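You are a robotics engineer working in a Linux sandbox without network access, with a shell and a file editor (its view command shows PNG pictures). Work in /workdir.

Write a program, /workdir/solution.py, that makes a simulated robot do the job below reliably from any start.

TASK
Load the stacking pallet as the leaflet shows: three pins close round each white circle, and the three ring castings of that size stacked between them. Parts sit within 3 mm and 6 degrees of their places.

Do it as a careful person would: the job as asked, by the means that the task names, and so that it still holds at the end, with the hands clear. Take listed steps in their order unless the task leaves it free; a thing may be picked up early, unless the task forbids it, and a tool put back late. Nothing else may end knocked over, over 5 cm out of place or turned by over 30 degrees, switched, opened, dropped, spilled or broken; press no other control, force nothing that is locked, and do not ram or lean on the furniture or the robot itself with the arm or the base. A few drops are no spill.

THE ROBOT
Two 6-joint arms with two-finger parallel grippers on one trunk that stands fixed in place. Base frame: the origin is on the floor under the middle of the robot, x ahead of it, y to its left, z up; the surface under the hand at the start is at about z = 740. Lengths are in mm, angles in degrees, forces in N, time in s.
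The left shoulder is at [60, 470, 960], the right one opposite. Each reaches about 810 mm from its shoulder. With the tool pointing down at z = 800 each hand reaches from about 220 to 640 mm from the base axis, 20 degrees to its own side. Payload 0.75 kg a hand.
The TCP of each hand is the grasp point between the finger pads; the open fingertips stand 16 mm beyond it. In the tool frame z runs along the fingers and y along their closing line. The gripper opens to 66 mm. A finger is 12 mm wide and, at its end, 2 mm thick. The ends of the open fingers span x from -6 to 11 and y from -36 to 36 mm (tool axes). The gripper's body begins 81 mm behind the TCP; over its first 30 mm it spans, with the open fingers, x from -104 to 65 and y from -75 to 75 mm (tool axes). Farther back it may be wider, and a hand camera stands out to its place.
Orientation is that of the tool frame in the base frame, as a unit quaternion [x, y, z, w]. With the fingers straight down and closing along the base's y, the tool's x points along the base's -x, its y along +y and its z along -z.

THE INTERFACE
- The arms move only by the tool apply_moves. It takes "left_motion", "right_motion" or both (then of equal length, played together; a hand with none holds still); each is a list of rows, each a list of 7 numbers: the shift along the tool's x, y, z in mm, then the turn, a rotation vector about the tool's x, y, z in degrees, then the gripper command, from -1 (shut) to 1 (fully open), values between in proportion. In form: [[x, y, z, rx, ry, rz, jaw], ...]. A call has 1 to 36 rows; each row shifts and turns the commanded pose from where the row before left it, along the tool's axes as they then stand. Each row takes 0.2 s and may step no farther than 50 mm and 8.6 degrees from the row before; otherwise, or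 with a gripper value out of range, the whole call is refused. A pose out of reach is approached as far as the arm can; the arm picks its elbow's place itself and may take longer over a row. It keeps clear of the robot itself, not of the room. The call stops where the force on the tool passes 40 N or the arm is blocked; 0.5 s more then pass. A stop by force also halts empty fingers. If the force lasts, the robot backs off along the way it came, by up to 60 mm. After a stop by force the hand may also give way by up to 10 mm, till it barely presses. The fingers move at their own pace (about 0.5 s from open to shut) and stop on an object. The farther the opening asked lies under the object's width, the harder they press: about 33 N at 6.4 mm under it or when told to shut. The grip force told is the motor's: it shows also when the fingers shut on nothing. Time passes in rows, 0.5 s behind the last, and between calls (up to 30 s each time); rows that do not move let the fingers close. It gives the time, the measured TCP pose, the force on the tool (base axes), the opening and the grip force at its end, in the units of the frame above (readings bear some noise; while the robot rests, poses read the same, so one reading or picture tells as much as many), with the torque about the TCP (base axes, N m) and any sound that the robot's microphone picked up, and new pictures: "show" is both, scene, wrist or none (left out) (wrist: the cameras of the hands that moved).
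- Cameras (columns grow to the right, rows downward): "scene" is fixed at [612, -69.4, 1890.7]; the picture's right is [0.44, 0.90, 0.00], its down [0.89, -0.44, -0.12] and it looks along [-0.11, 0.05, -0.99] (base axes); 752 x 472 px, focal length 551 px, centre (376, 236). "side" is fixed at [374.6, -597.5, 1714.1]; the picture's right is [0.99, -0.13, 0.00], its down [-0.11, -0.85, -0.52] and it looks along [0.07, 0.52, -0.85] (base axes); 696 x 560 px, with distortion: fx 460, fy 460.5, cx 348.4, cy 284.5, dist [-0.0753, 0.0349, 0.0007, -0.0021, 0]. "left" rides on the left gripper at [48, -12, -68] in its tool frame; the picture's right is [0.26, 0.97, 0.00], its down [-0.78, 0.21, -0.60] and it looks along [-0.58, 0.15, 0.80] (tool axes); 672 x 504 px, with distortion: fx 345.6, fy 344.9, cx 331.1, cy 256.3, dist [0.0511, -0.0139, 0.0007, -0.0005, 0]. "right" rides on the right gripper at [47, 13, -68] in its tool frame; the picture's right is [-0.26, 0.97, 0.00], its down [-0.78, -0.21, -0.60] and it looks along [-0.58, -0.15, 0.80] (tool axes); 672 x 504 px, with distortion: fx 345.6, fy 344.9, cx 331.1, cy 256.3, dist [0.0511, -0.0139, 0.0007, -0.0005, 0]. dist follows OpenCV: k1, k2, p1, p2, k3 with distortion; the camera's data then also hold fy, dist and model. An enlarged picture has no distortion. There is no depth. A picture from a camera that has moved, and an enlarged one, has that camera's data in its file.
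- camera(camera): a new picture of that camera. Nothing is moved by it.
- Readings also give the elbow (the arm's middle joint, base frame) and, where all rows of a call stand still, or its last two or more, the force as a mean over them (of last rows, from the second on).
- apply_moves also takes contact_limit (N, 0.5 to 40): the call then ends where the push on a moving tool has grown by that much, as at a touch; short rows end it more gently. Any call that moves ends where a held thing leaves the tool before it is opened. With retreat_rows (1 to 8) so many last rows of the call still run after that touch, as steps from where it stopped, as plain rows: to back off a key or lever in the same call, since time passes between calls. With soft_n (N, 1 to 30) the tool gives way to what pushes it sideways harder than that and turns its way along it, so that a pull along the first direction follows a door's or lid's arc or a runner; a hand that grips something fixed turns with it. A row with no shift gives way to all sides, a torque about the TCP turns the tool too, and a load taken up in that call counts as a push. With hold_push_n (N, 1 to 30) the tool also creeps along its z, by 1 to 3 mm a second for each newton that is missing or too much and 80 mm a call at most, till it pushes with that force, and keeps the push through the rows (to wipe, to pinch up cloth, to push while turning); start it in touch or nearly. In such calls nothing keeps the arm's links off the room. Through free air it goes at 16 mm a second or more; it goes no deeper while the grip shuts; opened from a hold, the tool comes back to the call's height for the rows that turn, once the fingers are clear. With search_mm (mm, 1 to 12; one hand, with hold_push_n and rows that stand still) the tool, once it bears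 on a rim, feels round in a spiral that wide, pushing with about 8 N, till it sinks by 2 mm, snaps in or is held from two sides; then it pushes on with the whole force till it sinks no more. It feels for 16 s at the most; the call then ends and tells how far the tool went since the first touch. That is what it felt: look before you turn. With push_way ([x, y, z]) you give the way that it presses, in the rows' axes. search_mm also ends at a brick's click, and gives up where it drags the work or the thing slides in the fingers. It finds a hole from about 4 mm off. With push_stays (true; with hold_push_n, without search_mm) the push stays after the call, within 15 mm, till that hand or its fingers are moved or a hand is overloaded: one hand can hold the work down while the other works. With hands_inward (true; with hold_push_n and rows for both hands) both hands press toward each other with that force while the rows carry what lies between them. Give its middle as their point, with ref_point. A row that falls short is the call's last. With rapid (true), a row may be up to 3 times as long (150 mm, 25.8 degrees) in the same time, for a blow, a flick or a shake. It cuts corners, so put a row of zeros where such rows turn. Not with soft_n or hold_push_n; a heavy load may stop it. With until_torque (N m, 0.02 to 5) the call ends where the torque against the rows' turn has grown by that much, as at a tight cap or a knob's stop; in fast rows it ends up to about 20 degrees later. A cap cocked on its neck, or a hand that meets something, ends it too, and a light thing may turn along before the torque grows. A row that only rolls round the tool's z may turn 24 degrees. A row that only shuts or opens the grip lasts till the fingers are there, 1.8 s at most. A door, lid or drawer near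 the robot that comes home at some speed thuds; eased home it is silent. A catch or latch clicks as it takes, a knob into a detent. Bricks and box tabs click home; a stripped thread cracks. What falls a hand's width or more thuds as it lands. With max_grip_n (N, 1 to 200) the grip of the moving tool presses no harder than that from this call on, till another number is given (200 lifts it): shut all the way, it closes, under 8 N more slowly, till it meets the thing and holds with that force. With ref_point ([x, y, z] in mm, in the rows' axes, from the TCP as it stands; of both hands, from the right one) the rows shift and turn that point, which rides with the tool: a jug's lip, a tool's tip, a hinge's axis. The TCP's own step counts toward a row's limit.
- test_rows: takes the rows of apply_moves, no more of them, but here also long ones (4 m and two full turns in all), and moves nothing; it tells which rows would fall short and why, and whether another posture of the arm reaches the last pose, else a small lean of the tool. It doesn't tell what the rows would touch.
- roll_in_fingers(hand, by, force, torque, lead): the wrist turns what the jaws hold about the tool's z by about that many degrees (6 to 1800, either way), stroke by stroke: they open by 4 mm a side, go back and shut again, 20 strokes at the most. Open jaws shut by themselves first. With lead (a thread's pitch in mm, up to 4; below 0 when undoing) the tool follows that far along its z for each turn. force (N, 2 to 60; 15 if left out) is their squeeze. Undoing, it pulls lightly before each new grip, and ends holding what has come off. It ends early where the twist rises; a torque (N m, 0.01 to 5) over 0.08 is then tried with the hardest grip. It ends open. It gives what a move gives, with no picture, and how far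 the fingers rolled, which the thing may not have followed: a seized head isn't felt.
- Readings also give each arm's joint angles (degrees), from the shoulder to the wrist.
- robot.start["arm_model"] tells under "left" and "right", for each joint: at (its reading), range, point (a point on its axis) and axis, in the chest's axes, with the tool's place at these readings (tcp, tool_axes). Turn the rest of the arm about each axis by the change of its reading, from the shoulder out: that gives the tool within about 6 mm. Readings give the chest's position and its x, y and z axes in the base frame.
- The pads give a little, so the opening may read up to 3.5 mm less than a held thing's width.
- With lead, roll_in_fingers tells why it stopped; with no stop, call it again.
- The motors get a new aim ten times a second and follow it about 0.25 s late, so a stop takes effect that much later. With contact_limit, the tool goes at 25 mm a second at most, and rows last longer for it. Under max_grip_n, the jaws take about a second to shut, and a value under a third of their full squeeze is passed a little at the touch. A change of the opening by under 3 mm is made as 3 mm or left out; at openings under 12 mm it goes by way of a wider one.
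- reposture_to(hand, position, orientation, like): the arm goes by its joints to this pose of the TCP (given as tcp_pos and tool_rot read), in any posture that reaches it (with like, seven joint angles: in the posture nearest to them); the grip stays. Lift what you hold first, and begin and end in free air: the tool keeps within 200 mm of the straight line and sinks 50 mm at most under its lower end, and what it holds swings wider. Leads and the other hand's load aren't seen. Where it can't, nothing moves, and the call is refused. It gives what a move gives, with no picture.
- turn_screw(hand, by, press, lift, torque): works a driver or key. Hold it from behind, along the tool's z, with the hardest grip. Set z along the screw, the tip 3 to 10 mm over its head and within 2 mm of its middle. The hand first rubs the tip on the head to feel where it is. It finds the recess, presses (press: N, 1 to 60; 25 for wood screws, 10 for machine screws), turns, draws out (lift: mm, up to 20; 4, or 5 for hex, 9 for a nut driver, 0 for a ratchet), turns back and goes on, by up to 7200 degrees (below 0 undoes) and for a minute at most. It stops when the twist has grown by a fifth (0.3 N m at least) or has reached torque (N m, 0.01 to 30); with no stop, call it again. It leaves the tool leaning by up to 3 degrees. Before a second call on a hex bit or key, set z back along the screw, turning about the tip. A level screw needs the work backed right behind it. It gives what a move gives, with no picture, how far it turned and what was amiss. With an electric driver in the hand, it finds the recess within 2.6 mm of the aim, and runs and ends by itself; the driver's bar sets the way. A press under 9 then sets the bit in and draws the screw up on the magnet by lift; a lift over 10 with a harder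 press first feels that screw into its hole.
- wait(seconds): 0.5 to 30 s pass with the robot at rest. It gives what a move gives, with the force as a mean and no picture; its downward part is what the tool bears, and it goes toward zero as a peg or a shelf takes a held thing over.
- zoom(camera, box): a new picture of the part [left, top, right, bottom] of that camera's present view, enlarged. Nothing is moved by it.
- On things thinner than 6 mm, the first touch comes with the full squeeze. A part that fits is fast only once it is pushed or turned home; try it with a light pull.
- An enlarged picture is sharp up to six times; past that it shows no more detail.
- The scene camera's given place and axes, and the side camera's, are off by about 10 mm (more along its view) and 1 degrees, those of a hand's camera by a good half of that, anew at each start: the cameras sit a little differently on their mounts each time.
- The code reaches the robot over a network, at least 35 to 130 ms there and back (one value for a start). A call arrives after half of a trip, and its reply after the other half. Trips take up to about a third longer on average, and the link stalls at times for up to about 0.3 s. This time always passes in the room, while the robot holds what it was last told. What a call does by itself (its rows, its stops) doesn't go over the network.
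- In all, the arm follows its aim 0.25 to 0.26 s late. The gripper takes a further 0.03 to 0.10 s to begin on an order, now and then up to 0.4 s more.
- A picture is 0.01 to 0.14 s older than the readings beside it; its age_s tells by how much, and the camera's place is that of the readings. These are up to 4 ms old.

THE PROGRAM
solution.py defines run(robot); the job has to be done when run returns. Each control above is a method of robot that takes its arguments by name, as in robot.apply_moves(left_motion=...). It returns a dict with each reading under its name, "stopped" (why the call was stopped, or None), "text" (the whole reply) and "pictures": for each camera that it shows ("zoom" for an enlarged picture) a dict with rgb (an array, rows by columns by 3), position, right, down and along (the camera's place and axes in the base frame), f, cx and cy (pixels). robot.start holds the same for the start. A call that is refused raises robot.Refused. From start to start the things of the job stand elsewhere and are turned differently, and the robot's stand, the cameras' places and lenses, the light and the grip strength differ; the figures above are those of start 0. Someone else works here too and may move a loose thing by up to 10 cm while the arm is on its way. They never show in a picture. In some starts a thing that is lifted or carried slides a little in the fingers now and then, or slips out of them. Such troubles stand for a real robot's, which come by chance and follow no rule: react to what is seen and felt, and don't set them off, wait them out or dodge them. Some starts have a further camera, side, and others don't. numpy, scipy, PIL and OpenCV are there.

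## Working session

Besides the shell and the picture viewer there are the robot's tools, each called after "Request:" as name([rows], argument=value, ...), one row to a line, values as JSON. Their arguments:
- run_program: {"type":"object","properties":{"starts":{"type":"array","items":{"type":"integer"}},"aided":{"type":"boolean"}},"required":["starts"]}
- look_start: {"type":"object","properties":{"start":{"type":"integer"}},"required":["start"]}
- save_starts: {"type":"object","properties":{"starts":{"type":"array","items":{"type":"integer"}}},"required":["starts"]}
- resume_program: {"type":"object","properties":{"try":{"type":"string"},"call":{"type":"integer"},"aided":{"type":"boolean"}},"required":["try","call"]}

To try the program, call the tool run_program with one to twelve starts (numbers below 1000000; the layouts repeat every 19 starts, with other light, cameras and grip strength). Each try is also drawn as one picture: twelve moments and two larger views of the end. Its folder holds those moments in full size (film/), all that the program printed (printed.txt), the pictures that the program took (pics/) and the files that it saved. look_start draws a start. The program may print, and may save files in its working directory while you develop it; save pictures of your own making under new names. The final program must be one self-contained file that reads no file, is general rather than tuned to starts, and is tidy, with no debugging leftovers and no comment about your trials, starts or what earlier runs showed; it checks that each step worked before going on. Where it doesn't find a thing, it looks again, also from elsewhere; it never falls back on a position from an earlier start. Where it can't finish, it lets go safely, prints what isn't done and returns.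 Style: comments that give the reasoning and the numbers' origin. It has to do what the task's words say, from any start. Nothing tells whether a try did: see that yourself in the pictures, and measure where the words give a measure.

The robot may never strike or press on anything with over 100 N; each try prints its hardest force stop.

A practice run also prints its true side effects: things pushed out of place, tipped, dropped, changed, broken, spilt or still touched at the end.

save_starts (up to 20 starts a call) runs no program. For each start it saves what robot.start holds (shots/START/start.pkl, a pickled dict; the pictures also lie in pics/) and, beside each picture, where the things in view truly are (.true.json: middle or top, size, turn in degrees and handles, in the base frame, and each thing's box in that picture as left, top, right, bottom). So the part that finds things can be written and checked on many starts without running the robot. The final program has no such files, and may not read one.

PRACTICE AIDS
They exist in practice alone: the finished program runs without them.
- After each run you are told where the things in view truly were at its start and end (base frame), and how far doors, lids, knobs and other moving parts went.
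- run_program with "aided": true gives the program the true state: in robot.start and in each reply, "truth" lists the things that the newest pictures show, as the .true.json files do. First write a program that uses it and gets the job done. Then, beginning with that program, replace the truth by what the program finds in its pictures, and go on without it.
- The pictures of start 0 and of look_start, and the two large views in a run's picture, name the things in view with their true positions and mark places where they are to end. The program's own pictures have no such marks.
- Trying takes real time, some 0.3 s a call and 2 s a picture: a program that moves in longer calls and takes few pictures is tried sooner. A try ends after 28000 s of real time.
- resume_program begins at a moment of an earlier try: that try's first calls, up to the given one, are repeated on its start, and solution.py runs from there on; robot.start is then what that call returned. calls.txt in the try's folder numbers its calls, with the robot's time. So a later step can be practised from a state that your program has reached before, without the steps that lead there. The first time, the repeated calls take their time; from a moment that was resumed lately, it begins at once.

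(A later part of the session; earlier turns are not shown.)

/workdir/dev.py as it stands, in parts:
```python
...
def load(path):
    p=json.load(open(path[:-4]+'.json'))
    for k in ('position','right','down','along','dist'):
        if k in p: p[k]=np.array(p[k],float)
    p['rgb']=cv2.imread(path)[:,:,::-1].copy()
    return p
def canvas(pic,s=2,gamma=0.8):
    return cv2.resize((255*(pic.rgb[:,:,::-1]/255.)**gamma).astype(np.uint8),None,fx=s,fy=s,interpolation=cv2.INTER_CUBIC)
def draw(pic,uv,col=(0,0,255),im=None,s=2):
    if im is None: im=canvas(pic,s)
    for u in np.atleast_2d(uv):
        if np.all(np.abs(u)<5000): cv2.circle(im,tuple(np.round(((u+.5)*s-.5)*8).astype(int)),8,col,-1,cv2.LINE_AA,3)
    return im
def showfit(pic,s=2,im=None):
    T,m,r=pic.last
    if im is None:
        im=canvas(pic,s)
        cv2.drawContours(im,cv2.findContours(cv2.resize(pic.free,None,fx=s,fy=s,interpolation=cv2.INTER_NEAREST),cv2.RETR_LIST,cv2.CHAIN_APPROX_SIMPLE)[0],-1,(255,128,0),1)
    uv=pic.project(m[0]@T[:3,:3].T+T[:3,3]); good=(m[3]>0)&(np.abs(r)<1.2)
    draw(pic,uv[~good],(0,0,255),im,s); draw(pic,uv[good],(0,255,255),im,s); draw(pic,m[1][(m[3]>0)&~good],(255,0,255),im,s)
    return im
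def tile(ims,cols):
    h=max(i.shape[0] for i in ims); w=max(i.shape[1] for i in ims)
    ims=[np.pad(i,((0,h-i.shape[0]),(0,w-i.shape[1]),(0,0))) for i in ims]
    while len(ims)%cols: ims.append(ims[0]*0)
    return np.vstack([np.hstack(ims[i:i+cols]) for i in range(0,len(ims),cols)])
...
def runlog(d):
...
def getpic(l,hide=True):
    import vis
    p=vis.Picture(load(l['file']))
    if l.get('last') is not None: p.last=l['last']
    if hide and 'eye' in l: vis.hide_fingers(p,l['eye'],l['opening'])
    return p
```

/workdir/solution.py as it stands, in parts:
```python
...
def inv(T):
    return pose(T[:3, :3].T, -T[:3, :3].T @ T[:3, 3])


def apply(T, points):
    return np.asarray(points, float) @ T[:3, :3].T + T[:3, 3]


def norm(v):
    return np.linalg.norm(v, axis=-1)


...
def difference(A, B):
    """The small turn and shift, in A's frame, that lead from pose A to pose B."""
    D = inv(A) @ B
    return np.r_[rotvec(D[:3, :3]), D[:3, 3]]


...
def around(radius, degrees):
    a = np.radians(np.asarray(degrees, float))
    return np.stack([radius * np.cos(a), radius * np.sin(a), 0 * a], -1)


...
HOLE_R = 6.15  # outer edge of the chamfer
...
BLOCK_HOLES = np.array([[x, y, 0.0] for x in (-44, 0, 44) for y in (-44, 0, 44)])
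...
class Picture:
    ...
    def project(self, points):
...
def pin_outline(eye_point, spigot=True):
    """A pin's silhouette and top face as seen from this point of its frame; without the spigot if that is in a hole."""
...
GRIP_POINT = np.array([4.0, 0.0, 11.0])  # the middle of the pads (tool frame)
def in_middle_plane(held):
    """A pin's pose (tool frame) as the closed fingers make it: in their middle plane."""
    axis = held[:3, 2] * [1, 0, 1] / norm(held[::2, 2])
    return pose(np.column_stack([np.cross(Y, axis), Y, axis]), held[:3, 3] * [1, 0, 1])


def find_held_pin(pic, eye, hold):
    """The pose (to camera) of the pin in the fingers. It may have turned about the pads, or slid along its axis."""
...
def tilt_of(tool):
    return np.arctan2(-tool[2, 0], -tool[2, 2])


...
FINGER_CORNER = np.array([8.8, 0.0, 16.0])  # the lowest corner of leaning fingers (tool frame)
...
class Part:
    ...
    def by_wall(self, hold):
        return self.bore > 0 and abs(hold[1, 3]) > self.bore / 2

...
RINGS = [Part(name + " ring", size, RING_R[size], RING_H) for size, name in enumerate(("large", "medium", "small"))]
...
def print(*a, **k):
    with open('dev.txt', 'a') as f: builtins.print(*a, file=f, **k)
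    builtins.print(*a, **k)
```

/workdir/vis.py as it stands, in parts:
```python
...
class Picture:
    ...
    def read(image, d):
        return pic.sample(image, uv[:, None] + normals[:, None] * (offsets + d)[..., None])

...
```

View /workdir/v/a.png

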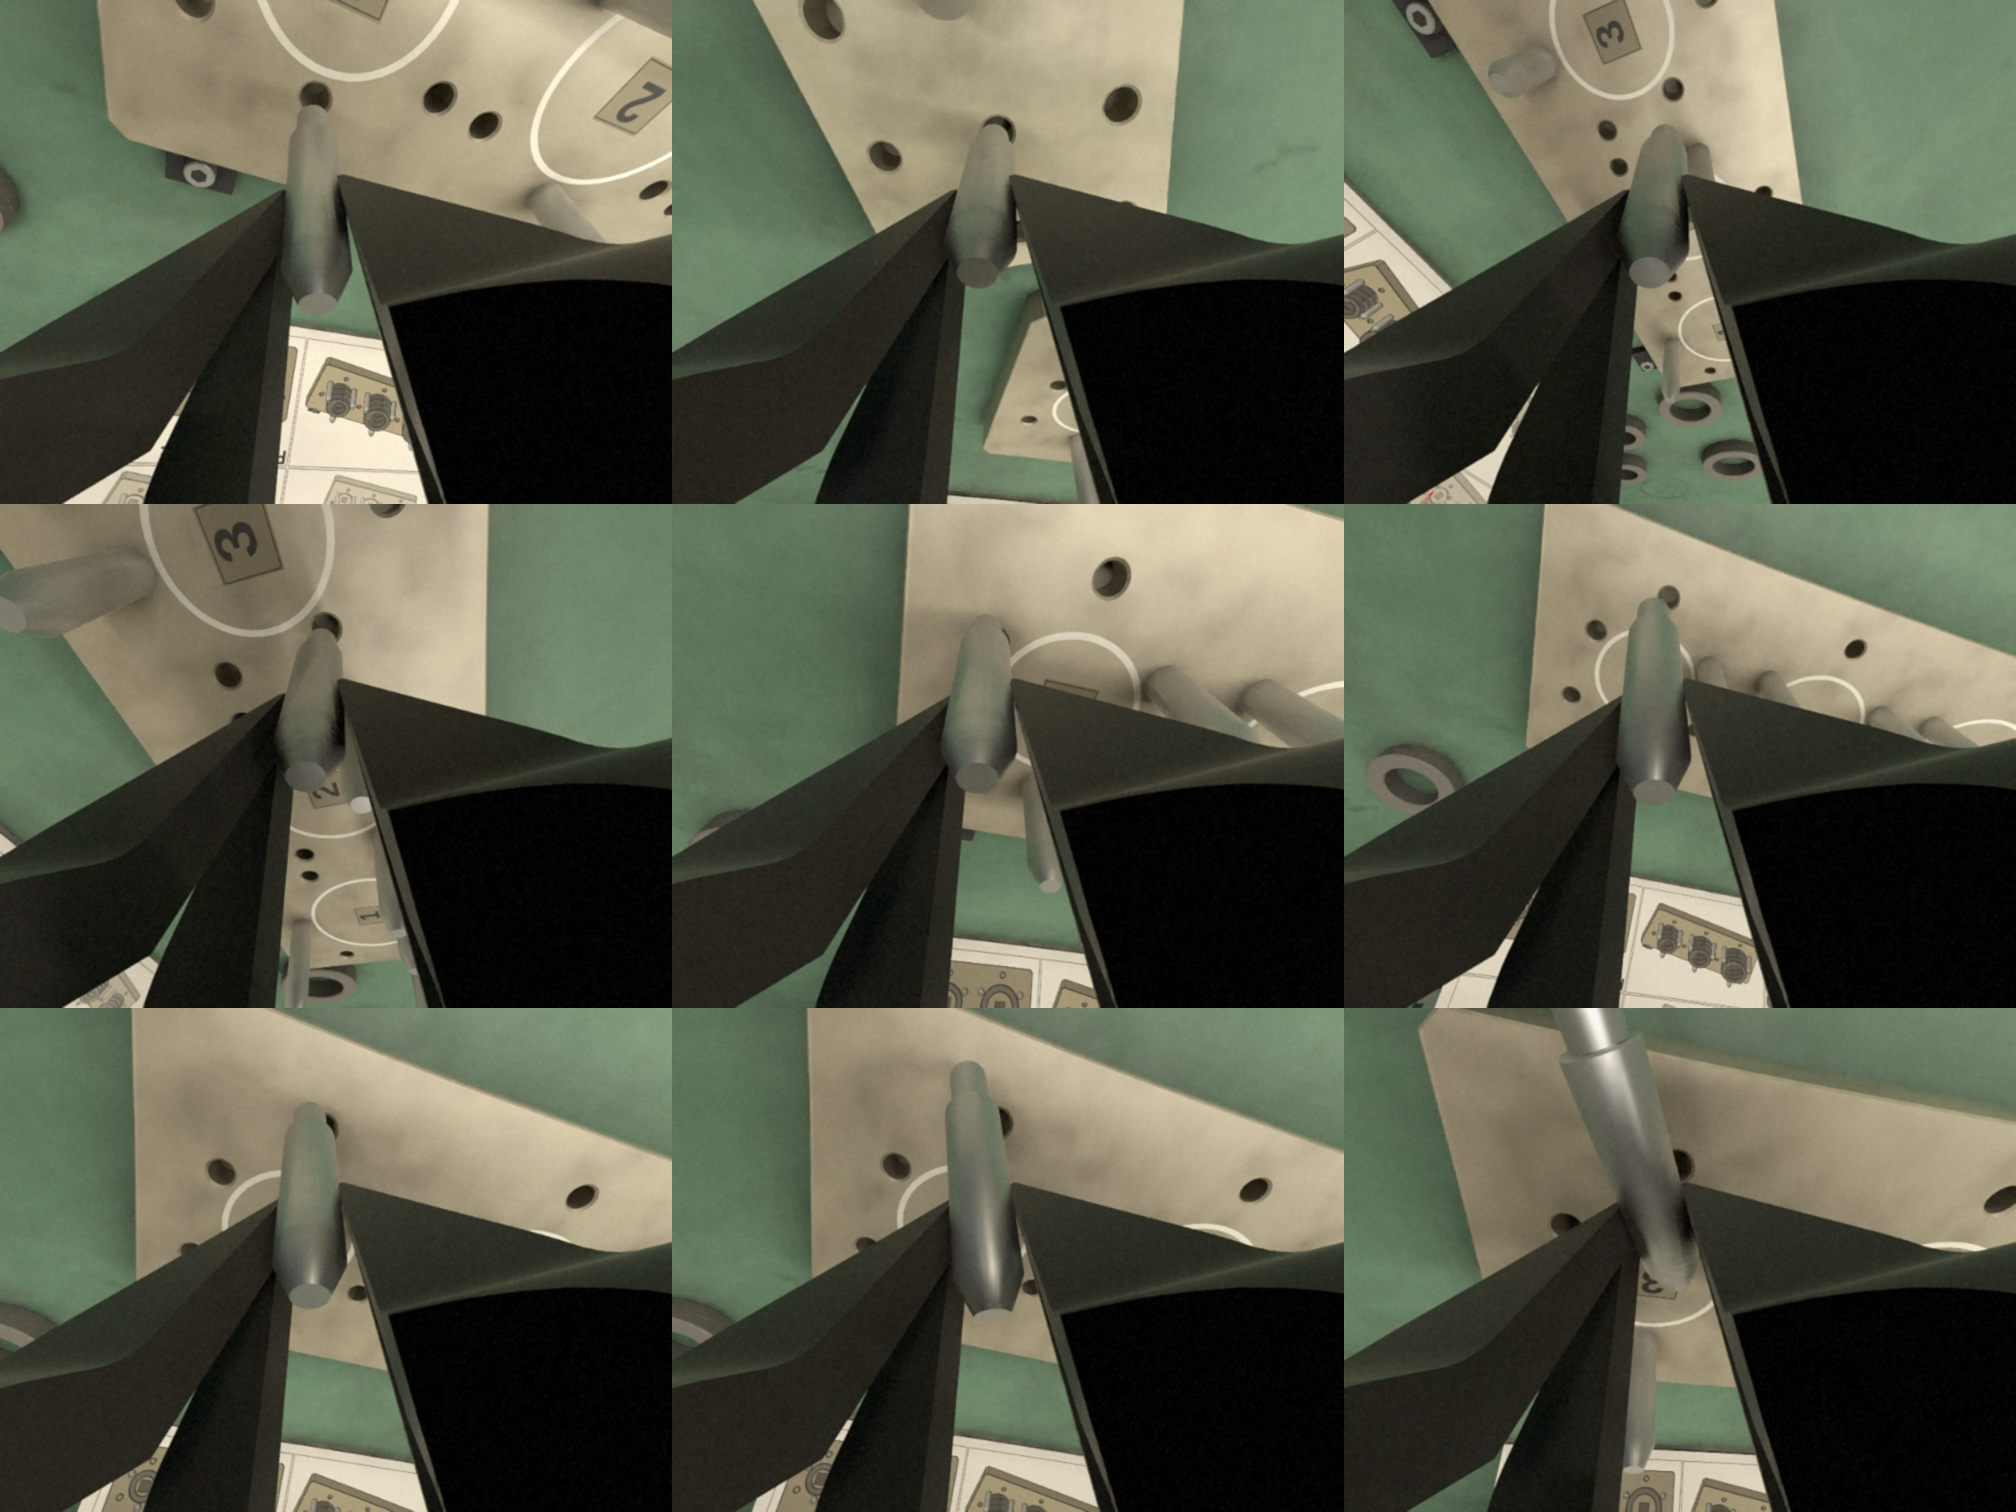

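```bash
cd /workdir && cat > t22.py <<'E'
from dev import *
import solution as S, sys
from solution import *
L=runlog(sys.argv[1]); H=[l for l in L if l['tag']=='held']
ims=[]
for i in map(int,sys.argv[2].split(',')):
    l=H[i]; p=S.Picture(load(l['file']))
    fit=find_held_pin(p,l['eye'],l['hold']); same,moved,pic=find_held_pin.both
    prior=l['eye']@in_middle_plane(inv(l['hold']))
    print(i,'hold',inv(l['hold'])[:3,3],inv(l['hold'])[:3,2],same.hits,moved.hits,'open',l['opening'],np.degrees(difference(prior,fit.pose)[:2]),difference(prior,fit.pose)[3:])
    im=canvas(p,3)
    draw(p,p.project(apply(prior,pin_outline(inv(prior)[:3,3])[0])),(0,0,255),im,3)
    draw(p,p.project(apply(fit.pose,pin_outline(inv(fit.pose)[:3,3])[0])),(0,255,255),im,3)
    ims.append(im[120:1020,720:1200])
cv2.imwrite('v/a.png',tile(ims,4))
E
python3 t22.py runs/026_start22 27,29,30,31,32,33,36,39
```

```text
27 hold [  5.7   0.1 -13.4] [-0.  0. -1.] 56 52 open 12.9 [ 0.9 -0.4] [ 0.3 -0.4 -0.2]
29 hold [  5.5  -0.4 -13.3] [ 0. -0. -1.] 57 47 open 12.9 [0.7 0.2] [ 0.2 -0.4 -0.2]
30 hold [  4.2   0.  -15. ] [ 0.  0. -1.] 26 32 open 12.9 [0.7 5. ] [  0.8  -0.4 -15.7]
31 hold [  4.2   0.  -15. ] [ 0.  0. -1.] 33 33 open 12.9 [-0.1  0.6] [-0.3  0.3  0.1]
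32 hold [  4.2   0.  -15. ] [ 0.  0. -1.] 24 37 open 12.9 [0.1 2.7] [  0.3  -0.4 -15.9]
33 hold [  4.2   0.  -15. ] [ 0.  0. -1.] 36 30 open 12.9 [1.2 0.2] [-0.2 -0.7  0.2]
36 hold [  4.2   0.  -15. ] [ 0.  0. -1.] 37 49 open 12.9 [-0.8  4.9] [  1.2  -0.1 -11.8]
39 hold [  4.2   0.  -15. ] [ 0.  0. -1.] 30 43 open 12.9 [0.4 3.3] [  0.9  -0.2 -13. ]
```

View /workdir/v/a.png

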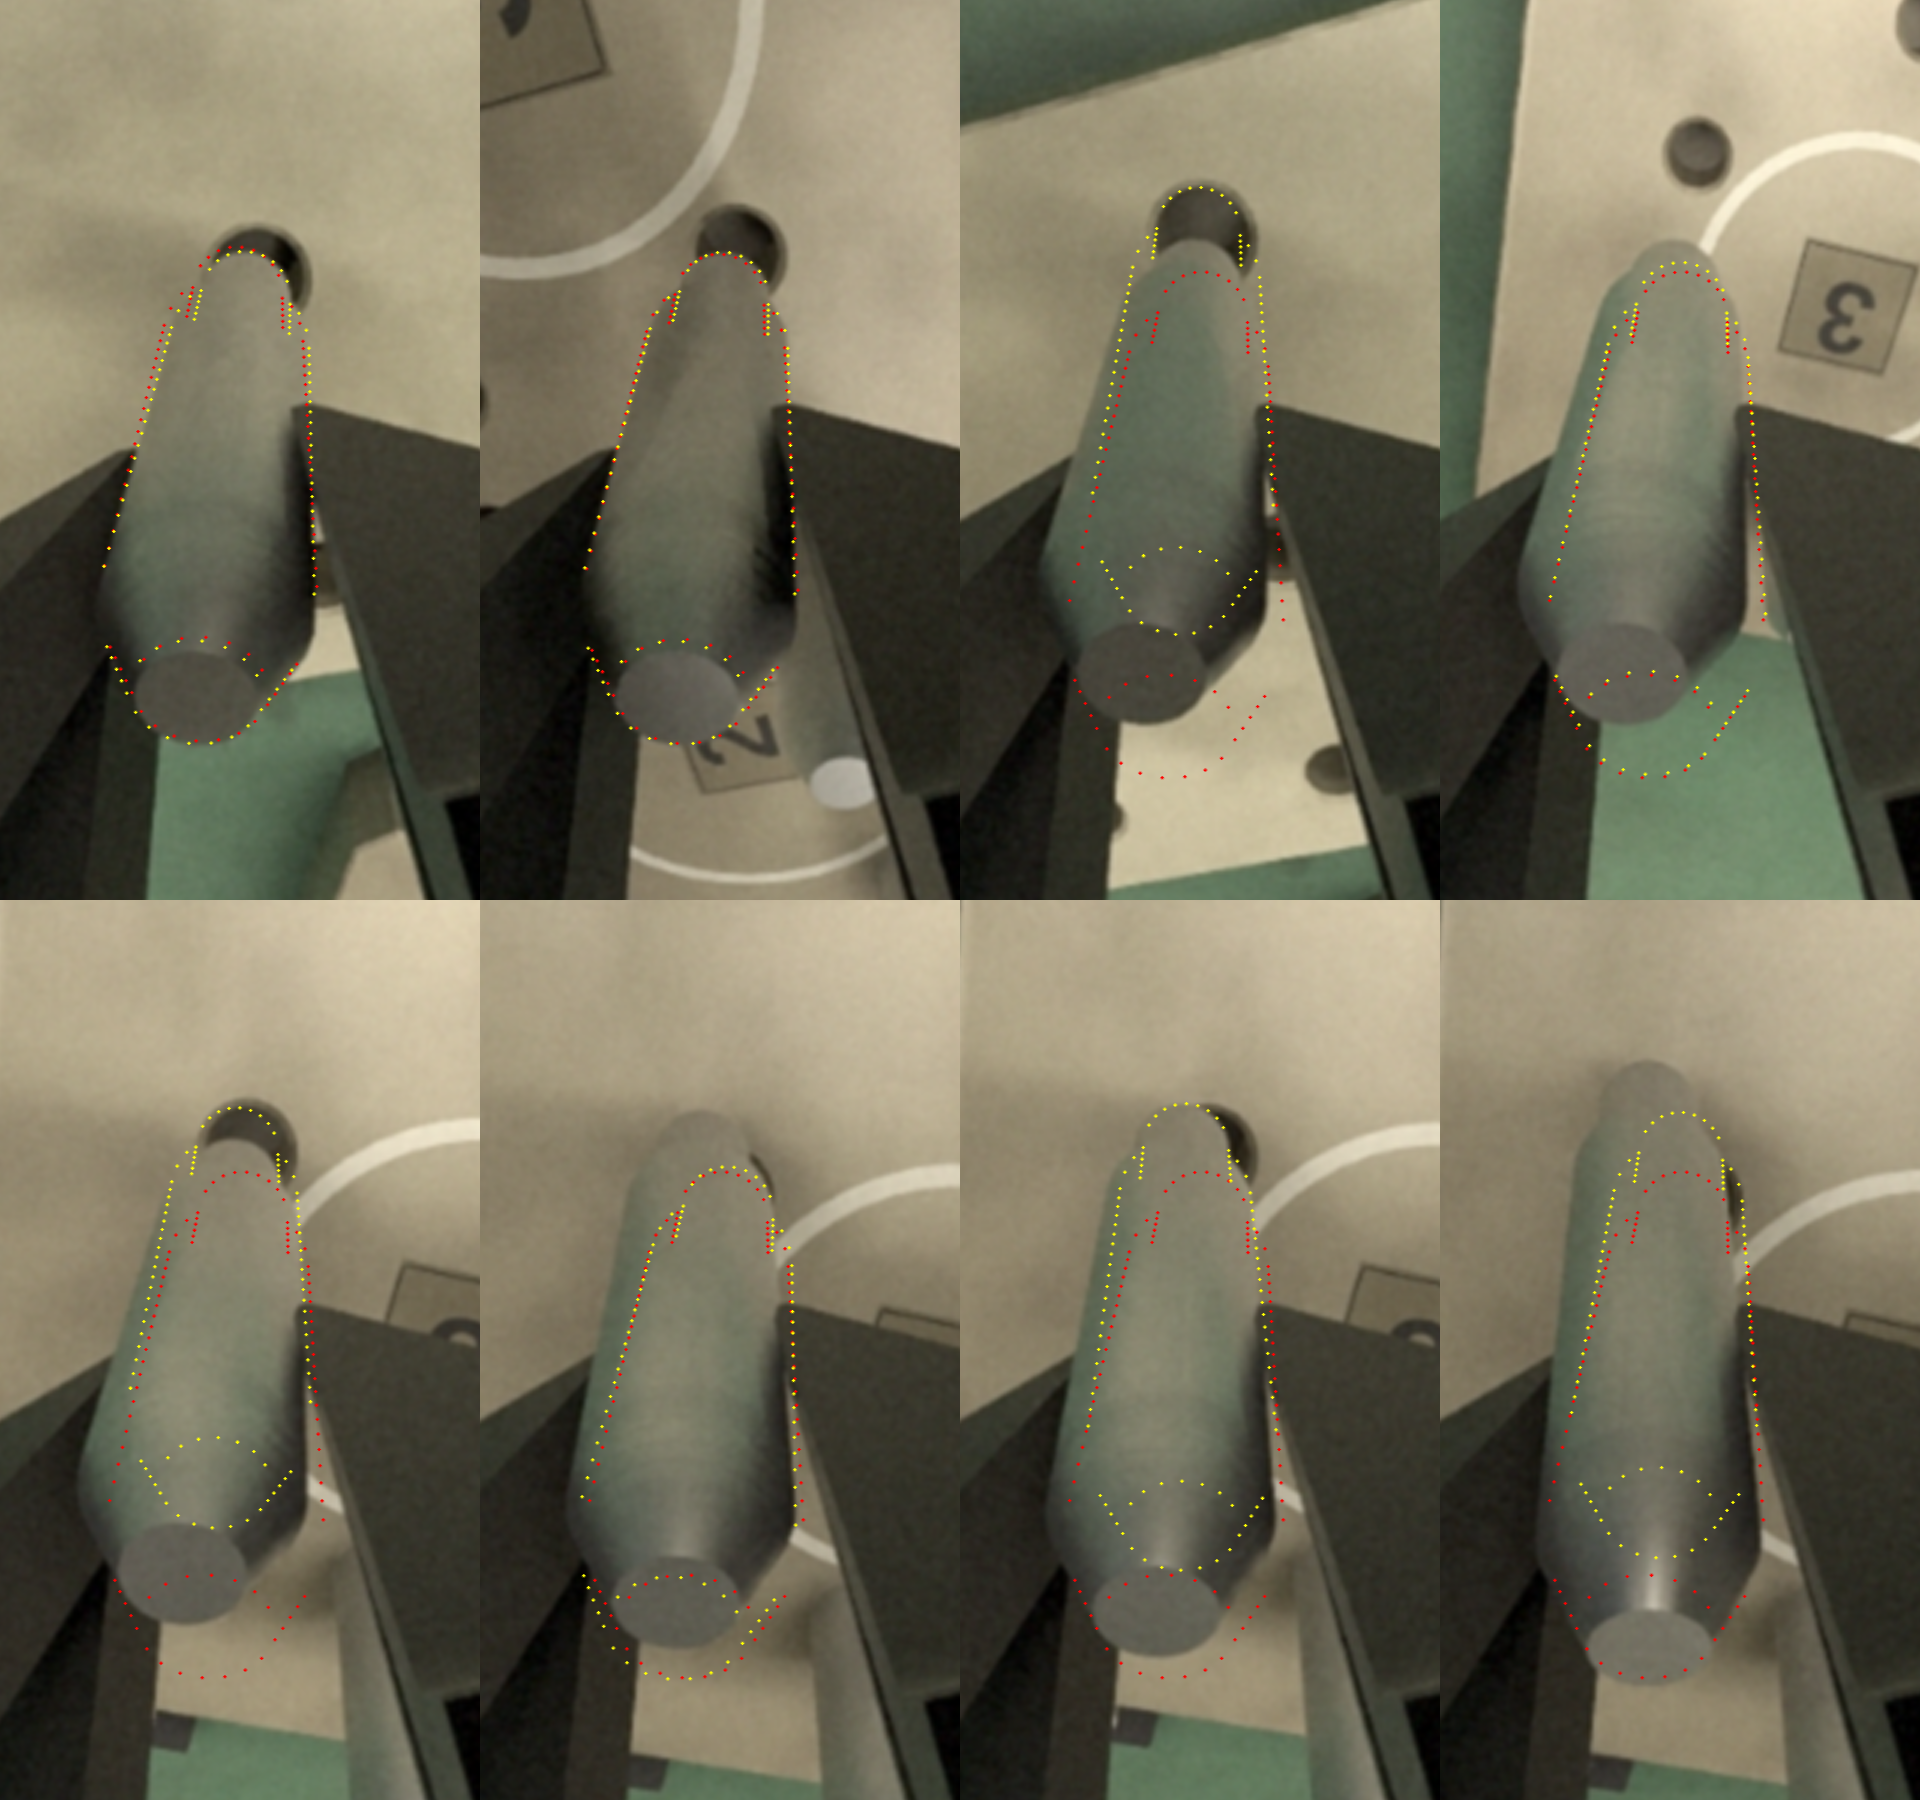

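```bash
cd /workdir && grep -A42 -m1 "RECENTRE medium ring (1, 1)" runs/026_start21/dev.txt | cut -c1-120; echo; grep -A36 -m1 "RECENTRE medium ring (1, 1)" runs/026_start23/dev.txt | cut -c1-120
```

```text
RECENTRE medium ring (1, 1) [-0.9  0.9 -0. ] cost 1.3
  pallet True 100 0.82 [-0.1 -0.1  0.1] [ 0.  -0.1 -0.3]
  pallet False 54 0.92 [0. 0. 0.] [-0.  -0.1  0.1]
  placed 67 0.86 [ 0.3 -0.3] [-0.8  0.8 -0.3]
  grip at [-0.2  0.3  2.4]
  pallet False 29 0.91 [-0.  0. -0.] [-0.2 -0.1  0. ]
  placed 25 0.68 [-0.4 -0.2] [-0.8  2.6  1. ]
  centre [1.5 0.2 0.4]
  centre [ 2.3 -0.1  0.6]
  centre [ 1.2 -0.4  0.8]
  centre [ 0.8 -0.6  0.8]
  centre [ 0.2 -0.4  0.9]
  let go [0.4 0.  0.9] [-2.7 -3.8 -4. ]
  pallet False 29 0.91 [ 0. -0. -0.] [ 0.1 -0.   0. ]
  placed 23 0.68 [-0.1 -0.1] [-0.4  0.8  1.7]
  sprang [-0.5 -0.7 -0.7]
  pallet False 83 0.91 [-0. -0.  0.] [-0.1 -0.   0.2]
  placed 67 0.93 [ 0.2 -0.3] [ 1.2  2.1 -0.3]
RECENTRE medium ring (1, 1) [ 1.2  2.1 -0. ] cost 1.3
  pallet False 94 0.84 [-0. -0. -0.] [ 0.1  0.3 -0.2]
  pallet False 52 0.87 [0. 0. 0.] [ 0.  -0.2  0.2]
  placed 71 0.88 [ 0.3 -0.2] [ 1.2  2.1 -0.3]
  grip at [ 1.2 -0.3  6.6]
  pallet False 24 0.96 [0. 0. 0.] [0. 0. 0.]
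  placed 17 0.37 [-0.1 -0.1] [-1.4  0.   0.8]
  centre [ 2.7 -0.9  0.3]
  centre [ 2.3 -0.7  0.6]
  centre [ 1.3 -0.6  0.7]
  centre [ 0.4 -0.3  0.8]
  let go [0.4 0.3 0.8] [-3.5 -3.5 -4. ]
  pallet False 24 0.86 [0. 0. 0.] [0. 0. 0.]
  placed 37 0.84 [ 0.1 -0.3] [1.6 4.1 0.8]
  sprang [-0.1  0.1 -0.6]
  pallet False 86 0.91 [-0.  0. -0.] [-0.   0.1  0. ]
  placed 65 0.96 [ 0.1 -0.2] [ 2.1  4.5 -0.3]
RECENTRE medium ring (1, 1) [ 2.1  4.5 -0. ] cost 1.3
  pallet False 94 0.85 [ 0. -0. -0.] [ 0.1  0.1 -0.4]
  pallet False 54 0.9 [0. 0. 0.] [ 0.  -0.2  0.2]
  placed 73 0.89 [ 0.2 -0.2] [ 2.1  4.4 -0.2]
  grip at [ 1.2 -0.4  7.3]
  pallet False 26 0.9 [-0.  0. -0.] [0.1 0.1 0.1]
  placed 21 0.4 [ 0.  -0.9] [-1.5  3.1  1.6]
  centre [ 4.1 -1.4  0.4]

RECENTRE medium ring (1, 1) [ 0.7  0.7 -0. ] cost 2.1
  pallet False 81 0.82 [-0.1  0.   0. ] [ 0.4  0.5 -0.3]
  pallet False 37 0.9 [-0.   0.   0.1] [-0.3 -0.5  0.4]
  placed 51 0.85 [ 0.1 -0.3] [ 0.3  0.3 -0. ]
  grip at [2.8 1.1 9.9]
  pallet False 17 0.94 [0. 0. 0.] [0. 0. 0.]
  placed 21 0.43 [ 0.  -0.4] [-1.2  2.9  1.2]
  let go [0.6 0.1 0.1] [ 0.6  0.1 -4. ]
  pallet False 17 0.94 [0. 0. 0.] [0. 0. 0.]
  placed 19 0.39 [-0. -0.] [-1.3  2.9  1.4]
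  sprang [-0.7  1.7  0. ]
  pallet False 74 0.88 [ 0.1  0.  -0. ] [-0.1 -0.   0.1]
  placed 52 0.98 [-0.   0.1] [ 3.4  5.9 -0.1]
RECENTRE medium ring (1, 1) [ 3.4  5.9 -0. ] cost 2.1
  pallet False 86 0.87 [-0.  0. -0.] [ 0.3  0.6 -0.4]
  pallet False 26 0.93 [ 0. -0.  0.] [-0.1 -0.4  0.2]
  placed 22 0.35 [-0.1 -0.5] [0.5 4.2 1.2]
  grip at [-0.2  1.3  4.4]
  pallet False 18 1.0 [0. 0. 0.] [0. 0. 0.]
  placed 22 0.42 [-0.1 -0.1] [-0.1  4.2  1.2]
  centre [ 5.2 -0.5  0. ]
  centre [ 1.9 -0.2  0.2]
  centre [0.7 0.1 0.3]
  let go [0.3 0.6 0.3] [-2.4 -3.6 -4. ]
  pallet False 19 1.0 [0. 0. 0.] [0. 0. 0.]
  placed 30 0.7 [ 0.1 -0.5] [0.3 2.2 0.6]
  sprang [-1.  -1.1 -1.5]
  pallet False 73 0.91 [ 0.1 -0.   0. ] [-0.3 -0.2  0.3]
  placed 52 0.91 [-0.   0.1] [ 0.6  2.5 -0.2]
RECENTRE medium ring (1, 1) [ 0.6  2.5 -0. ] cost 2.1
  pallet False 75 0.77 [-0.1 -0.  -0. ] [ 0.3  0.5 -0.3]
  pallet False 32 0.89 [-0.  0.  0.] [-0.1 -0.2  0.2]
  placed 51 0.91 [ 0.2 -0.2] [ 0.2  2.2 -0. ]
  grip at [1.8 0.4 7.3]
  pallet False 17 0.94 [0. 0. 0.] [0. 0. 0.]
  placed 22 0.43 [-0.2 -0. ] [-0.2  4.1  1.3]
  centre [ 2.3 -0.4  0. ]
```

```bash
cd /workdir && cat > t23.py <<'E'
import re,glob,sys,numpy as np
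np.set_printoptions(precision=2,suppress=True,linewidth=200)
def nums(l): return [float(x) for x in re.findall(r'-?\d+\.?\d*',l)]
held=[];pre=[];post=[]
for f in sorted(glob.glob('runs/02[2-9]_*/dev.txt')):
    L=open(f).read().split('\n'); pin=False; stage=0
    for l in L:
        if l.startswith('plan'): pin=l.split()[1]=='pin'; stage=0; pl=l
        if not pin: continue
        if l.startswith('  lifted') or l.startswith('  grip at'): stage=max(stage,1)
        if l.startswith('  home'): stage=3
        if l.startswith('  pin '):
            (pre if stage==0 else post).append(nums(l))
            if nums(l)[1]<0.6: print(f[5:-8],'pre' if stage==0 else 'post',pl[:70],l)
        if l.startswith('  held'):
            held.append(nums(l))
            if nums(l)[1]<0.62 and '026_start22' not in f: print(f[5:-8],pl[:70],l)
for n,a in (('held',held),('pre',pre),('post',post)):
    a=np.array(a); print(n,len(a),'share pct',np.percentile(a[:,1],[0,1,5,25,50,90]),'mean',a.mean(0),'sd',a.std(0))
E
python3 t23.py | cut -c1-200
```

```text
024_start12 post plan pin 7 cost 0.2 right tilt 18 depth 26 block 4 -> pallet 7   pin 39 0.56 [-0.1  0.1] [ 0.1  0.4 -1. ]
024_start18 post plan pin 7 cost 0.1 right tilt 18 depth 26 block 8 -> pallet 7   pin 38 0.54 [-1.   0.7] [-1.2 -0.5  0.7]
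024_start2 plan pin 0 cost 0.2 left tilt 24 depth 26 pallet 12 -> pallet 0   held 51 0.59 [ 0.2 -3.1] [ -0.8  -0.  -16.2] SLID
024_start2 pre plan pin 2 cost 2.7 right tilt 36 depth 26 block 7 -> pallet 2   pin 17 0.29 [0.6 1.1] [0.4 0.2 0.2]
024_start4 plan pin 0 cost 2.6 right tilt 27 depth 26 block 6 -> pallet 12   held 33 0.55 [-1.1 -3.5] [-1.3  0.4 -2.2] 
024_start4 pre plan pin 5 cost 0.2 right tilt 24 depth 26 block 0 -> pallet 5   pin 41 0.59 [-0.7 -0. ] [-0.5 -0.8  0.7]
024_start4 post plan pin 7 cost 0.1 right tilt 18 depth 26 block 2 -> pallet 7   pin 39 0.56 [-0.4  0.6] [-0.6  0.1  0.9]
024_start8 plan pin 0 cost 0.2 left tilt 27 depth 26 pallet 12 -> pallet 0   held 39 0.48 [-0.1 -9.1] [-3.7  0.2 -1.5] SLID
025_start17 pre plan pin 7 cost 0.3 right tilt 18 depth 26 block 0 -> pallet 7   pin 29 0.41 [-0.8  0.5] [-2.1 -1.2 -0.1]
026_start22 post plan pin 8 cost 0.0 right tilt 0 depth 26 block 1 -> pallet 8   pin 31 0.44 [-1.1 -1.1] [ 1.5 -0.5 -1.2]
026_start22 pre plan pin 8 cost 0.0 right tilt 0 depth 26 pallet 15 -> pallet 8   pin 36 0.51 [-1.4 -1.2] [ 1.3 -0.4 -0.3]
held 911 share pct [0.39 0.49 0.7  0.77 0.82 0.9 ] mean [60.09  0.81 -0.02 -0.11  0.19 -0.02 -0.34] sd [7.91 0.08 0.39 1.08 0.58 0.23 1.56]
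pre 262 share pct [0.29 0.56 0.71 0.79 0.83 0.91] mean [56.34  0.82 -0.04  0.16  0.35  0.07 -0.85] sd [5.85 0.08 0.37 0.4  0.52 0.69 0.65]
post 297 share pct [0.44 0.56 0.69 0.79 0.83 0.9 ] mean [53.22  0.82 -0.14  0.08  0.26  0.16 -0.87] sd [8.09 0.08 0.24 0.29 0.32 0.39 0.62]
```

```bash
cd /workdir && cat > t24.py <<'E'
from dev import *
import solution as S, sys
from solution import *
rows=[]
for d in sorted(glob.glob('runs/02[4-6]_*')):
    L=pickle.load(open(d+'/log.pkl','rb')); prev=None
    for l in L:
        if l['tag']=='held' and l['part']!='pin' and prev=='ring':
            part=[r for r in RINGS if r.name==l['part']][0]
            if part.by_wall(l['hold']):
                def foot(h):
                    # finger face polygon in ring frame
                    t=np.linspace(0,1,200)[:,None]
                    front=np.array([8.8,0,16])*(1-t)+np.array([16.2,0,-20])*t
                    back=np.array([-1,0,16])*(1-t)+np.array([-13.9,0,-20])*t
                    tip=np.array([-1,0,16])*(1-t)+np.array([8.8,0,16])*t
                    P=apply(h,np.vstack([front,back,tip])); P=P[(P[:,2]<-1)&(P[:,2]>-15)]
                    head=np.cross(h[:3,1],Z); head/=norm(head)
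                    u=P@head
                    return u.min(),u.max(),apply(h,FINGER_CORNER)[2],apply(h,FINGER_CORNER)@head,apply(h,GRIP_POINT)@head
                h=inv(l['fit'])@l['eye']
                rows.append([part.size,np.degrees(tilt_of(l['hold'])),*foot(l['hold']),*foot(h)])
        prev=l['tag']
R=np.array(rows); print(len(R))
for size in range(3):
  for lo,hi in ((-5,4),(4,15),(15,21),(21,28),(28,40)):
    r=R[(R[:,0]==size)&(R[:,1]>lo)&(R[:,1]<=hi)]
    if len(r): print(size,lo,hi,len(r),'before mid %.1f'%np.mean((r[:,2]+r[:,3])/2),'| after a %.1f b %.1f mid %.1f sd %.1f'%(r[:,7].mean(),r[:,8].mean(),np.mean((r[:,7]+r[:,8])/2),np.std((r[:,7]+r[:,8])/2)),'corner z %.1f x %.1f sd %.1f'%(r[:,9].mean(),r[:,10].mean(),r[:,10].std()),'grip x before %.1f after %.1f sd %.1f'%(r[:,6].mean(),r[:,11].mean(),r[:,11].std()), 'corr %.2f'%np.corrcoef(r[:,6],r[:,11])[0,1])
E
python3 t24.py
```

```text
328
0 -5 4 22 before mid 1.3 | after a -8.4 b 9.7 mid 0.7 sd 0.3 corner z -15.8 x -5.4 sd 0.4 grip x before 0.1 after -0.6 sd 0.3 corr 0.36
0 4 15 54 before mid -0.1 | after a -10.0 b 7.6 mid -1.2 sd 0.4 corner z -15.6 x -3.9 sd 0.4 grip x before 1.0 after -0.1 sd 0.3 corr 0.11
0 15 21 22 before mid -0.4 | after a -11.1 b 6.8 mid -2.1 sd 0.3 corner z -15.6 x -2.9 sd 0.3 grip x before 1.9 after 0.2 sd 0.3 corr 0.15
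0 21 28 6 before mid 0.4 | after a -12.3 b 7.2 mid -2.6 sd 0.8 corner z -15.6 x -1.7 sd 0.7 grip x before 3.5 after 0.6 sd 0.8 corr -0.75
0 28 40 4 before mid 0.8 | after a -13.6 b 7.7 mid -3.0 sd 0.8 corner z -15.3 x -0.8 sd 1.0 grip x before 4.7 after 0.8 sd 0.9 corr 1.00
1 -5 4 6 before mid 1.8 | after a -8.4 b 9.7 mid 0.7 sd 0.4 corner z -15.8 x -5.4 sd 0.4 grip x before 0.6 after -0.6 sd 0.4 corr -0.34
1 4 15 9 before mid 0.3 | after a -9.9 b 7.7 mid -1.1 sd 0.4 corner z -15.5 x -3.7 sd 0.5 grip x before 1.4 after -0.0 sd 0.4 corr -0.25
1 15 21 13 before mid 0.1 | after a -11.0 b 6.8 mid -2.1 sd 0.5 corner z -15.4 x -2.8 sd 0.5 grip x before 2.3 after 0.2 sd 0.5 corr -0.02
1 21 28 24 before mid 0.4 | after a -12.4 b 7.2 mid -2.6 sd 0.4 corner z -15.3 x -1.6 sd 0.6 grip x before 3.5 after 0.6 sd 0.5 corr 0.04
1 28 40 46 before mid 0.7 | after a -13.0 b 8.3 mid -2.4 sd 0.4 corner z -15.0 x -0.1 sd 0.9 grip x before 4.7 after 1.4 sd 0.7 corr 0.26
2 4 15 69 before mid 0.4 | after a -9.9 b 7.7 mid -1.1 sd 0.3 corner z -15.6 x -3.8 sd 0.4 grip x before 1.4 after -0.1 sd 0.3 corr 0.24
2 15 21 11 before mid -0.6 | after a -10.8 b 7.1 mid -1.9 sd 0.1 corner z -15.7 x -2.6 sd 0.1 grip x before 1.7 after 0.4 sd 0.1 corr 0.01
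2 21 28 8 before mid 0.7 | after a -11.8 b 7.8 mid -2.0 sd 0.2 corner z -15.6 x -1.1 sd 0.4 grip x before 3.9 after 1.2 sd 0.3 corr -0.21
2 28 40 34 before mid 1.6 | after a -12.8 b 9.1 mid -1.8 sd 0.5 corner z -14.6 x 0.9 sd 1.1 grip x before 6.1 after 2.1 sd 1.0 corr 0.18
```

```bash
cd /workdir && n=$(grep -n -m1 STRAIN runs/026_start23/dev.txt | cut -d: -f1); sed -n "$((n-25)),$((n+95))p" runs/026_start23/dev.txt | cut -c1-170; grep -c STRAIN runs/02[2-6]*/dev.txt | grep -v ":0"
```

```text
  pallet False 124 0.86 [-0.1  0.  -0.1] [0.3 0.1 0.1]
  placed 60 0.79 [-0.1 -0.2] [-0.8 -0.2 -0.5]
RECENTRE large ring (0, 2) [-0.8 -0.2 -0. ] cost 0.1
  pallet True 100 0.85 [ 0.  -0.1 -0.1] [ 0.1 -0.3  0. ]
  pallet False 57 0.73 [-0. -0. -0.] [0.1 0.1 0. ]
  placed 54 0.84 [ 0.1 -0.1] [-1.1 -0.1 -0.4]
  grip at [ 1.2 -0.5  8.3]
  pallet False 31 0.67 [0. 0. 0.] [ 0.2  0.3 -0.1]
  placed 40 0.85 [-0.1 -0.1] [ 1.9 -2.3 -0.8]
  centre [ 4.3 -1.2 -0.2]
  centre [ 0.4 -1.3 -0. ]
  centre [-0.4 -1.  -0.1]
  centre [-0.  -0.8 -0. ]
  let go [-0.5 -0.6 -0. ] [-1.   3.8 -4. ]
  pallet False 39 0.83 [ 0. -0. -0.] [-0.3 -0.  -0.3]
  placed 39 0.85 [-0.1 -0.2] [-1.1 -0.3 -0.6]
  sprang [-0.1  0.2  0.3]
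  pallet True 102 0.82 [ 0. -0. -0.] [ 0.1 -0.1 -0. ]
  placed 64 0.88 [ 0.1 -0. ] [-1.1 -0.3 -0.5]
plan medium ring (1, 0) cost 3.9 left tilt 18 depth 9 free [503.2 307.3 756. ] -> stack [1 0]
  ring 115 1.0 [ 0.1 -0.1] [-1.5  0.  -0.1]
  ring 96 1.0 [-0. -0.] [0. 0. 0.]
  grip at [-0.2 -0.6 -0.1]
  lifted 13.5 [-0.2 -1.4 26. ]
  held 79 0.98 [0.  0.1] [ 1.5 -0.4  0. ] 
STRAIN left 1.811386367907231 [-41.9  76.3   0.7 -10.6  95.9  57.6] [492.   33.1 904.9]
  held 70 0.85 [-0.1  0.1] [-0.1  0.1 -0.1] 
  pallet False 108 0.89 [-0.2 -0.1  0.1] [-0.7  0.9 -1.3]
STRAIN left 1.811386367907231 [-44.2  81.1   0.7 -10.2  90.7  56.6] [491.    1.4 840.4]
  held 74 0.9 [ 0. -0.] [-0. -0.  0.] 
  pallet False 79 0.85 [-0.2 -0.1 -0.1] [ 2.4 -2.1  0.3]
STRAIN left 1.811386367907231 [-44.3  82.3   0.7 -10.3  89.5  57.3] [492.6  -1.2 835.4]
STRAIN left 1.811386367907231 [-44.3  83.5   0.7 -10.3  88.7  57.1] [492.6  -1.2 835.4]
STRAIN left 1.811386367907231 [-44.3  81.2   0.7 -10.   89.2  57.2] [492.6  -1.2 835.4]
  over [ -5.5 -10.4  -5.2]
STRAIN left 1.811386367907231 [-44.3  84.3   0.7 -10.5  88.   57.1] [492.6  -1.1 817.4]
  cones [-4.9 -9.8 -5. ]
STRAIN left 2.1951197123288595 [-44.2  89.2   0.7 -10.4  83.2  58.8] [492.4  -0.8 770.4]
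CUT left None ['left hand out of reach, approached as far as the arm can: row 8 (row 8: joint 2 at its end (1 is at the shoulder); short by 5.0 mm and 0.0 degrees)'] 13.8
Setback: the left arm was stopped on its way
unload free [380.   0. 756.]
STRAIN left 1.811386367907231 [-44.4  81.6   0.7 -10.5  87.8  57. ] [488.3   0.  856.6]
STRAIN left 1.811386367907231 [-44.4  81.6   0.7  -9.9  90.6  56.3] [354.8 -31.5 778.3]
  held 31 0.37 [-3.6  8. ] [ 7.   0.6 -8.6] SLID
  touch 6 [ 0.8 -0.4 -0.3]
  sprang [-0.2 -1.3 -0.1]
  survey 0.82 [(1, 353.0, 381.0), (1, 382.0, -3.0), (2, 727.0, 411.0), (2, 646.0, -289.0), (2, 600.0, 243.0), (1, 673.0, -417.0)]
plan medium ring (1, 0) cost 3.9 left tilt 18 depth 9 free [382.5  -3.2 756. ] -> stack [1 0]
  ring 115 1.0 [-0.1 -0.2] [-1.2  2.8 -0.1]
  ring 96 0.98 [-0. -0.] [-0.1  0.   0. ]
  grip at [-0.1 -1.   0. ]
  lifted 13.0 [-0.6 -1.  26.4]
  held 78 0.96 [0.2 0.2] [ 1.1 -0.4  0.3] 
STRAIN left 1.8113863679070816 [-42.3  76.4   0.7 -10.3  95.3  56.6] [491.5  29.5 904.2]
  held 74 0.9 [-0.2 -0.1] [ 0.   0.1 -0.2] 
  pallet False 104 0.83 [-0.1  0.1  0. ] [ 0.1 -0.9  0.3]
STRAIN left 1.811386367907231 [-44.5  81.    0.7  -9.8  90.2  55.8] [492.7  -2.7 841.3]
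  held 78 0.95 [-0. -0.] [-0. -0. -0.] 
  pallet False 86 0.79 [-0.3  0.   0.1] [-2.4  2.  -2.6]
STRAIN left 1.811386367907231 [-44.5  83.    0.7  -9.8  88.4  56.2] [491.   -0.8 832.1]
STRAIN left 1.811386367907231 [-44.5  83.1   0.7  -9.8  88.3  56.4] [491.   -0.8 832.1]
STRAIN left 1.811386367907231 [-44.4  83.    0.7 -10.2  88.2  56.5] [491.   -0.8 832.1]
  over [-5.3 -6.5  2.1]
STRAIN left 1.811386367907231 [-44.3  84.    0.7 -10.2  87.7  56.6] [490.9  -0.7 814.1]
  cones [-2.7 -2.7  2.6]
RETRY
STRAIN left 1.811386367907231 [-44.4  83.3   0.7 -10.1  87.5  56.4] [491.   -0.8 838.1]
  held 75 0.9 [0.3 1.9] [ 0.2 -0.1  0.4] 
  pallet False 78 0.88 [ 0.1  0.1 -0.3] [ 0.3 -0.1  1.6]
STRAIN left 1.7864926391617533 [-44.5  80.8   1.4  -9.9  88.8  56. ] [492.7 -17.6 840.7]
  held 72 0.88 [-0.1 -0.1] [ 0.  -0.  -0.1] 
  pallet True 119 0.83 [0.  0.  0.1] [ 1.8 -0.8  0.7]
  over [-0.3 -0.1  5.4]
  cones [ 1.6 -0.2 -5. ]
  down [ 3.2  0.3 13.8] 4.3
  down [ 1.  -1.   5.8] 4.3
  centre [1.1 0.5 4.9]
  centre [1.1 0.6 5.4]
  centre [-0.8  0.2  2.5]
  let go [-0.1  0.9  2.5] [-1.   2.4 -0.7]
  sprang [ 0.  -0.2  0.1]
  pallet True 151 0.84 [ 0.  -0.1 -0. ] [ 0.1 -0.   0.1]
  placed 67 0.85 [ 0.1 -0.2] [ 1.3  0.6 -0.2]
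RECENTRE medium ring (1, 0) [ 1.3  0.6 -0. ] cost 8.0
STRAIN left 1.811386367907231 [-42.6  81.1   0.7  -9.7  90.9  57. ] [496.8  24.  855.4]
  pallet True 111 0.76 [ 0.  -0.1 -0.1] [ 1.3 -0.5 -0.3]
STRAIN left 1.9176131499702749 [-44.6  86.4   0.7  -9.5  85.5  57.3] [492.   -3.1 799.9]
  pallet True 69 0.62 [-0.1  0.1 -0. ] [-0.1 -0.2  0.2]
  placed 65 0.92 [-0.2  0. ] [ 1.1  1.1 -0.1]
STRAIN left 1.9916679606582932 [-44.4  87.1   0.7  -9.8  84.9  57.7] [493.3  -1.8 792. ]
STRAIN left 2.0015463997391465 [-44.5  87.2   0.7  -9.7  84.6  57.8] [493.3  -1.8 792. ]
STRAIN left 2.0038595718015757 [-44.4  87.2   0.7  -9.9  85.1  57.8] [493.3  -1.8 792. ]
STRAIN left 2.002296272227963 [-44.3  87.2   0.7  -9.7  85.   57.8] [493.3  -1.8 792. ]
STRAIN left 2.122112023686114 [-44.4  88.4   0.7  -9.8  83.6  58.1] [493.3  -1.7 778. ]
CUT left None ['left hand out of reach, approached as far as the arm can: row 3 (row 3: joint 2 at its end (1 is at the shoulder); short by 4.0 mm and 0.0 degrees)'] 23.8
Setback: the left arm was stopped on its way
STRAIN left 1.811386367907231 [-44.3  81.9   0.7  -9.6  89.1  55.7] [487.4   6.7 855.8]
STRAIN left 1.8037517612102525 [-44.3  79.1   0.9  -9.3  90.1  55.3] [ 170.   660.6 1040. ]
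  survey 0.82 [(1, 673.0, -417.0), (1, 353.0, 381.0), (2, 727.0, 411.0), (2, 646.0, -289.0), (2, 600.0, 243.0)]
plan medium ring (1, 1) cost 1.3 right tilt 30 depth 9 free [ 673.  -416.7  756. ] -> stack [1 1]
  ring 115 0.98 [ 0.1 -0. ] [ 1.5 -0.3 -0. ]
  ring 63 0.97 [0. 0.] [-0.   0.1  0.1]
  grip at [ 0.3 -0.1  0. ]
  lifted 13.3 [-1.4 -0.5 26.1]
  held 50 0.78 [-0.1 -0.3] [1.8 0.6 0.4] 
  held 48 0.75 [-0.1 -0.1] [ 0. -0. -0.] 
  pallet False 49 0.92 [ 0.1 -0.3 -0.1] [-1.4 -1.  -0.9]
  held 41 0.64 [0.1 0. ] [ 0.   0.  -0.1] 
  pallet False 38 0.95 [ 0. -0.  0.] [-0.2 -0.6  0.4]
  over [-0.8  1.   3.3]
  cones [ 2.5  0.9 -7.1]
  down [ 0.4 -1.1  0.1] 1.0
  centre [ 1.3 -1.5  0.5]
  centre [ 1.5 -1.1  0.6]
  centre [ 0.6 -0.3  0.3]
  let go [0.5 0.3 0.3] [-3.9 -0.6 -4. ]
  sprang [-0.1  0.6  0.1]
  pallet False 82 0.93 [ 0.1  0.  -0. ] [-0.4  0.1  0. ]
  placed 52 0.98 [-0.   0.2] [ 0.7  0.7 -0.4]
RECENTRE medium ring (1, 1) [ 0.7  0.7 -0. ] cost 2.1
  pallet False 81 0.82 [-0.1  0.   0. ] [ 0.4  0.5 -0.3]
runs/026_start23/dev.txt:26
```

```bash
cd /workdir && python3 - <<'E'
from dev import *
import solution as S
from solution import *
L=runlog('runs/026_start22')
ims=[]
B=[l for l in L if l['tag']=='block']; P=[l for l in L if l['tag']=='pin']
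for l in B[-4:]+[l for l in P if l['file']==B[-1]['file']]:
    p=getpic(l); print(l['tag'],l['file'],(l['tool']-l['read'])[:3,3], l.get('B',np.eye(4))[:3,3])
    im=showfit(p,s=1)
    if 'B' in l:
        cam=l['tool']@inv(l['eye'])
        for h in BLOCK_HOLES: draw(p,p.project(apply(inv(cam)@l['B'],h+around(HOLE_R,range(0,360,30)))),(255,0,0),im,1)
    ims.append(im)
cv2.imwrite('v/a.png',tile(ims,3))
E
```

```text
block runs/026_start22/pics/249_right.png [-10.2   4.7  -0.3] [ 350.  -314.5  762. ]
block runs/026_start22/pics/251_right.png [-9.2  3.5 -0.1] [ 349.5 -315.7  762. ]
block runs/026_start22/pics/272_right.png [-10.2   4.6  -0.1] [ 349.5 -315.8  762. ]
block runs/026_start22/pics/274_right.png [-9.3  3.3 -0.2] [ 348.9 -316.2  762. ]
pin runs/026_start22/pics/274_right.png [-14.1   1.7   0.4] [0. 0. 0.]
```

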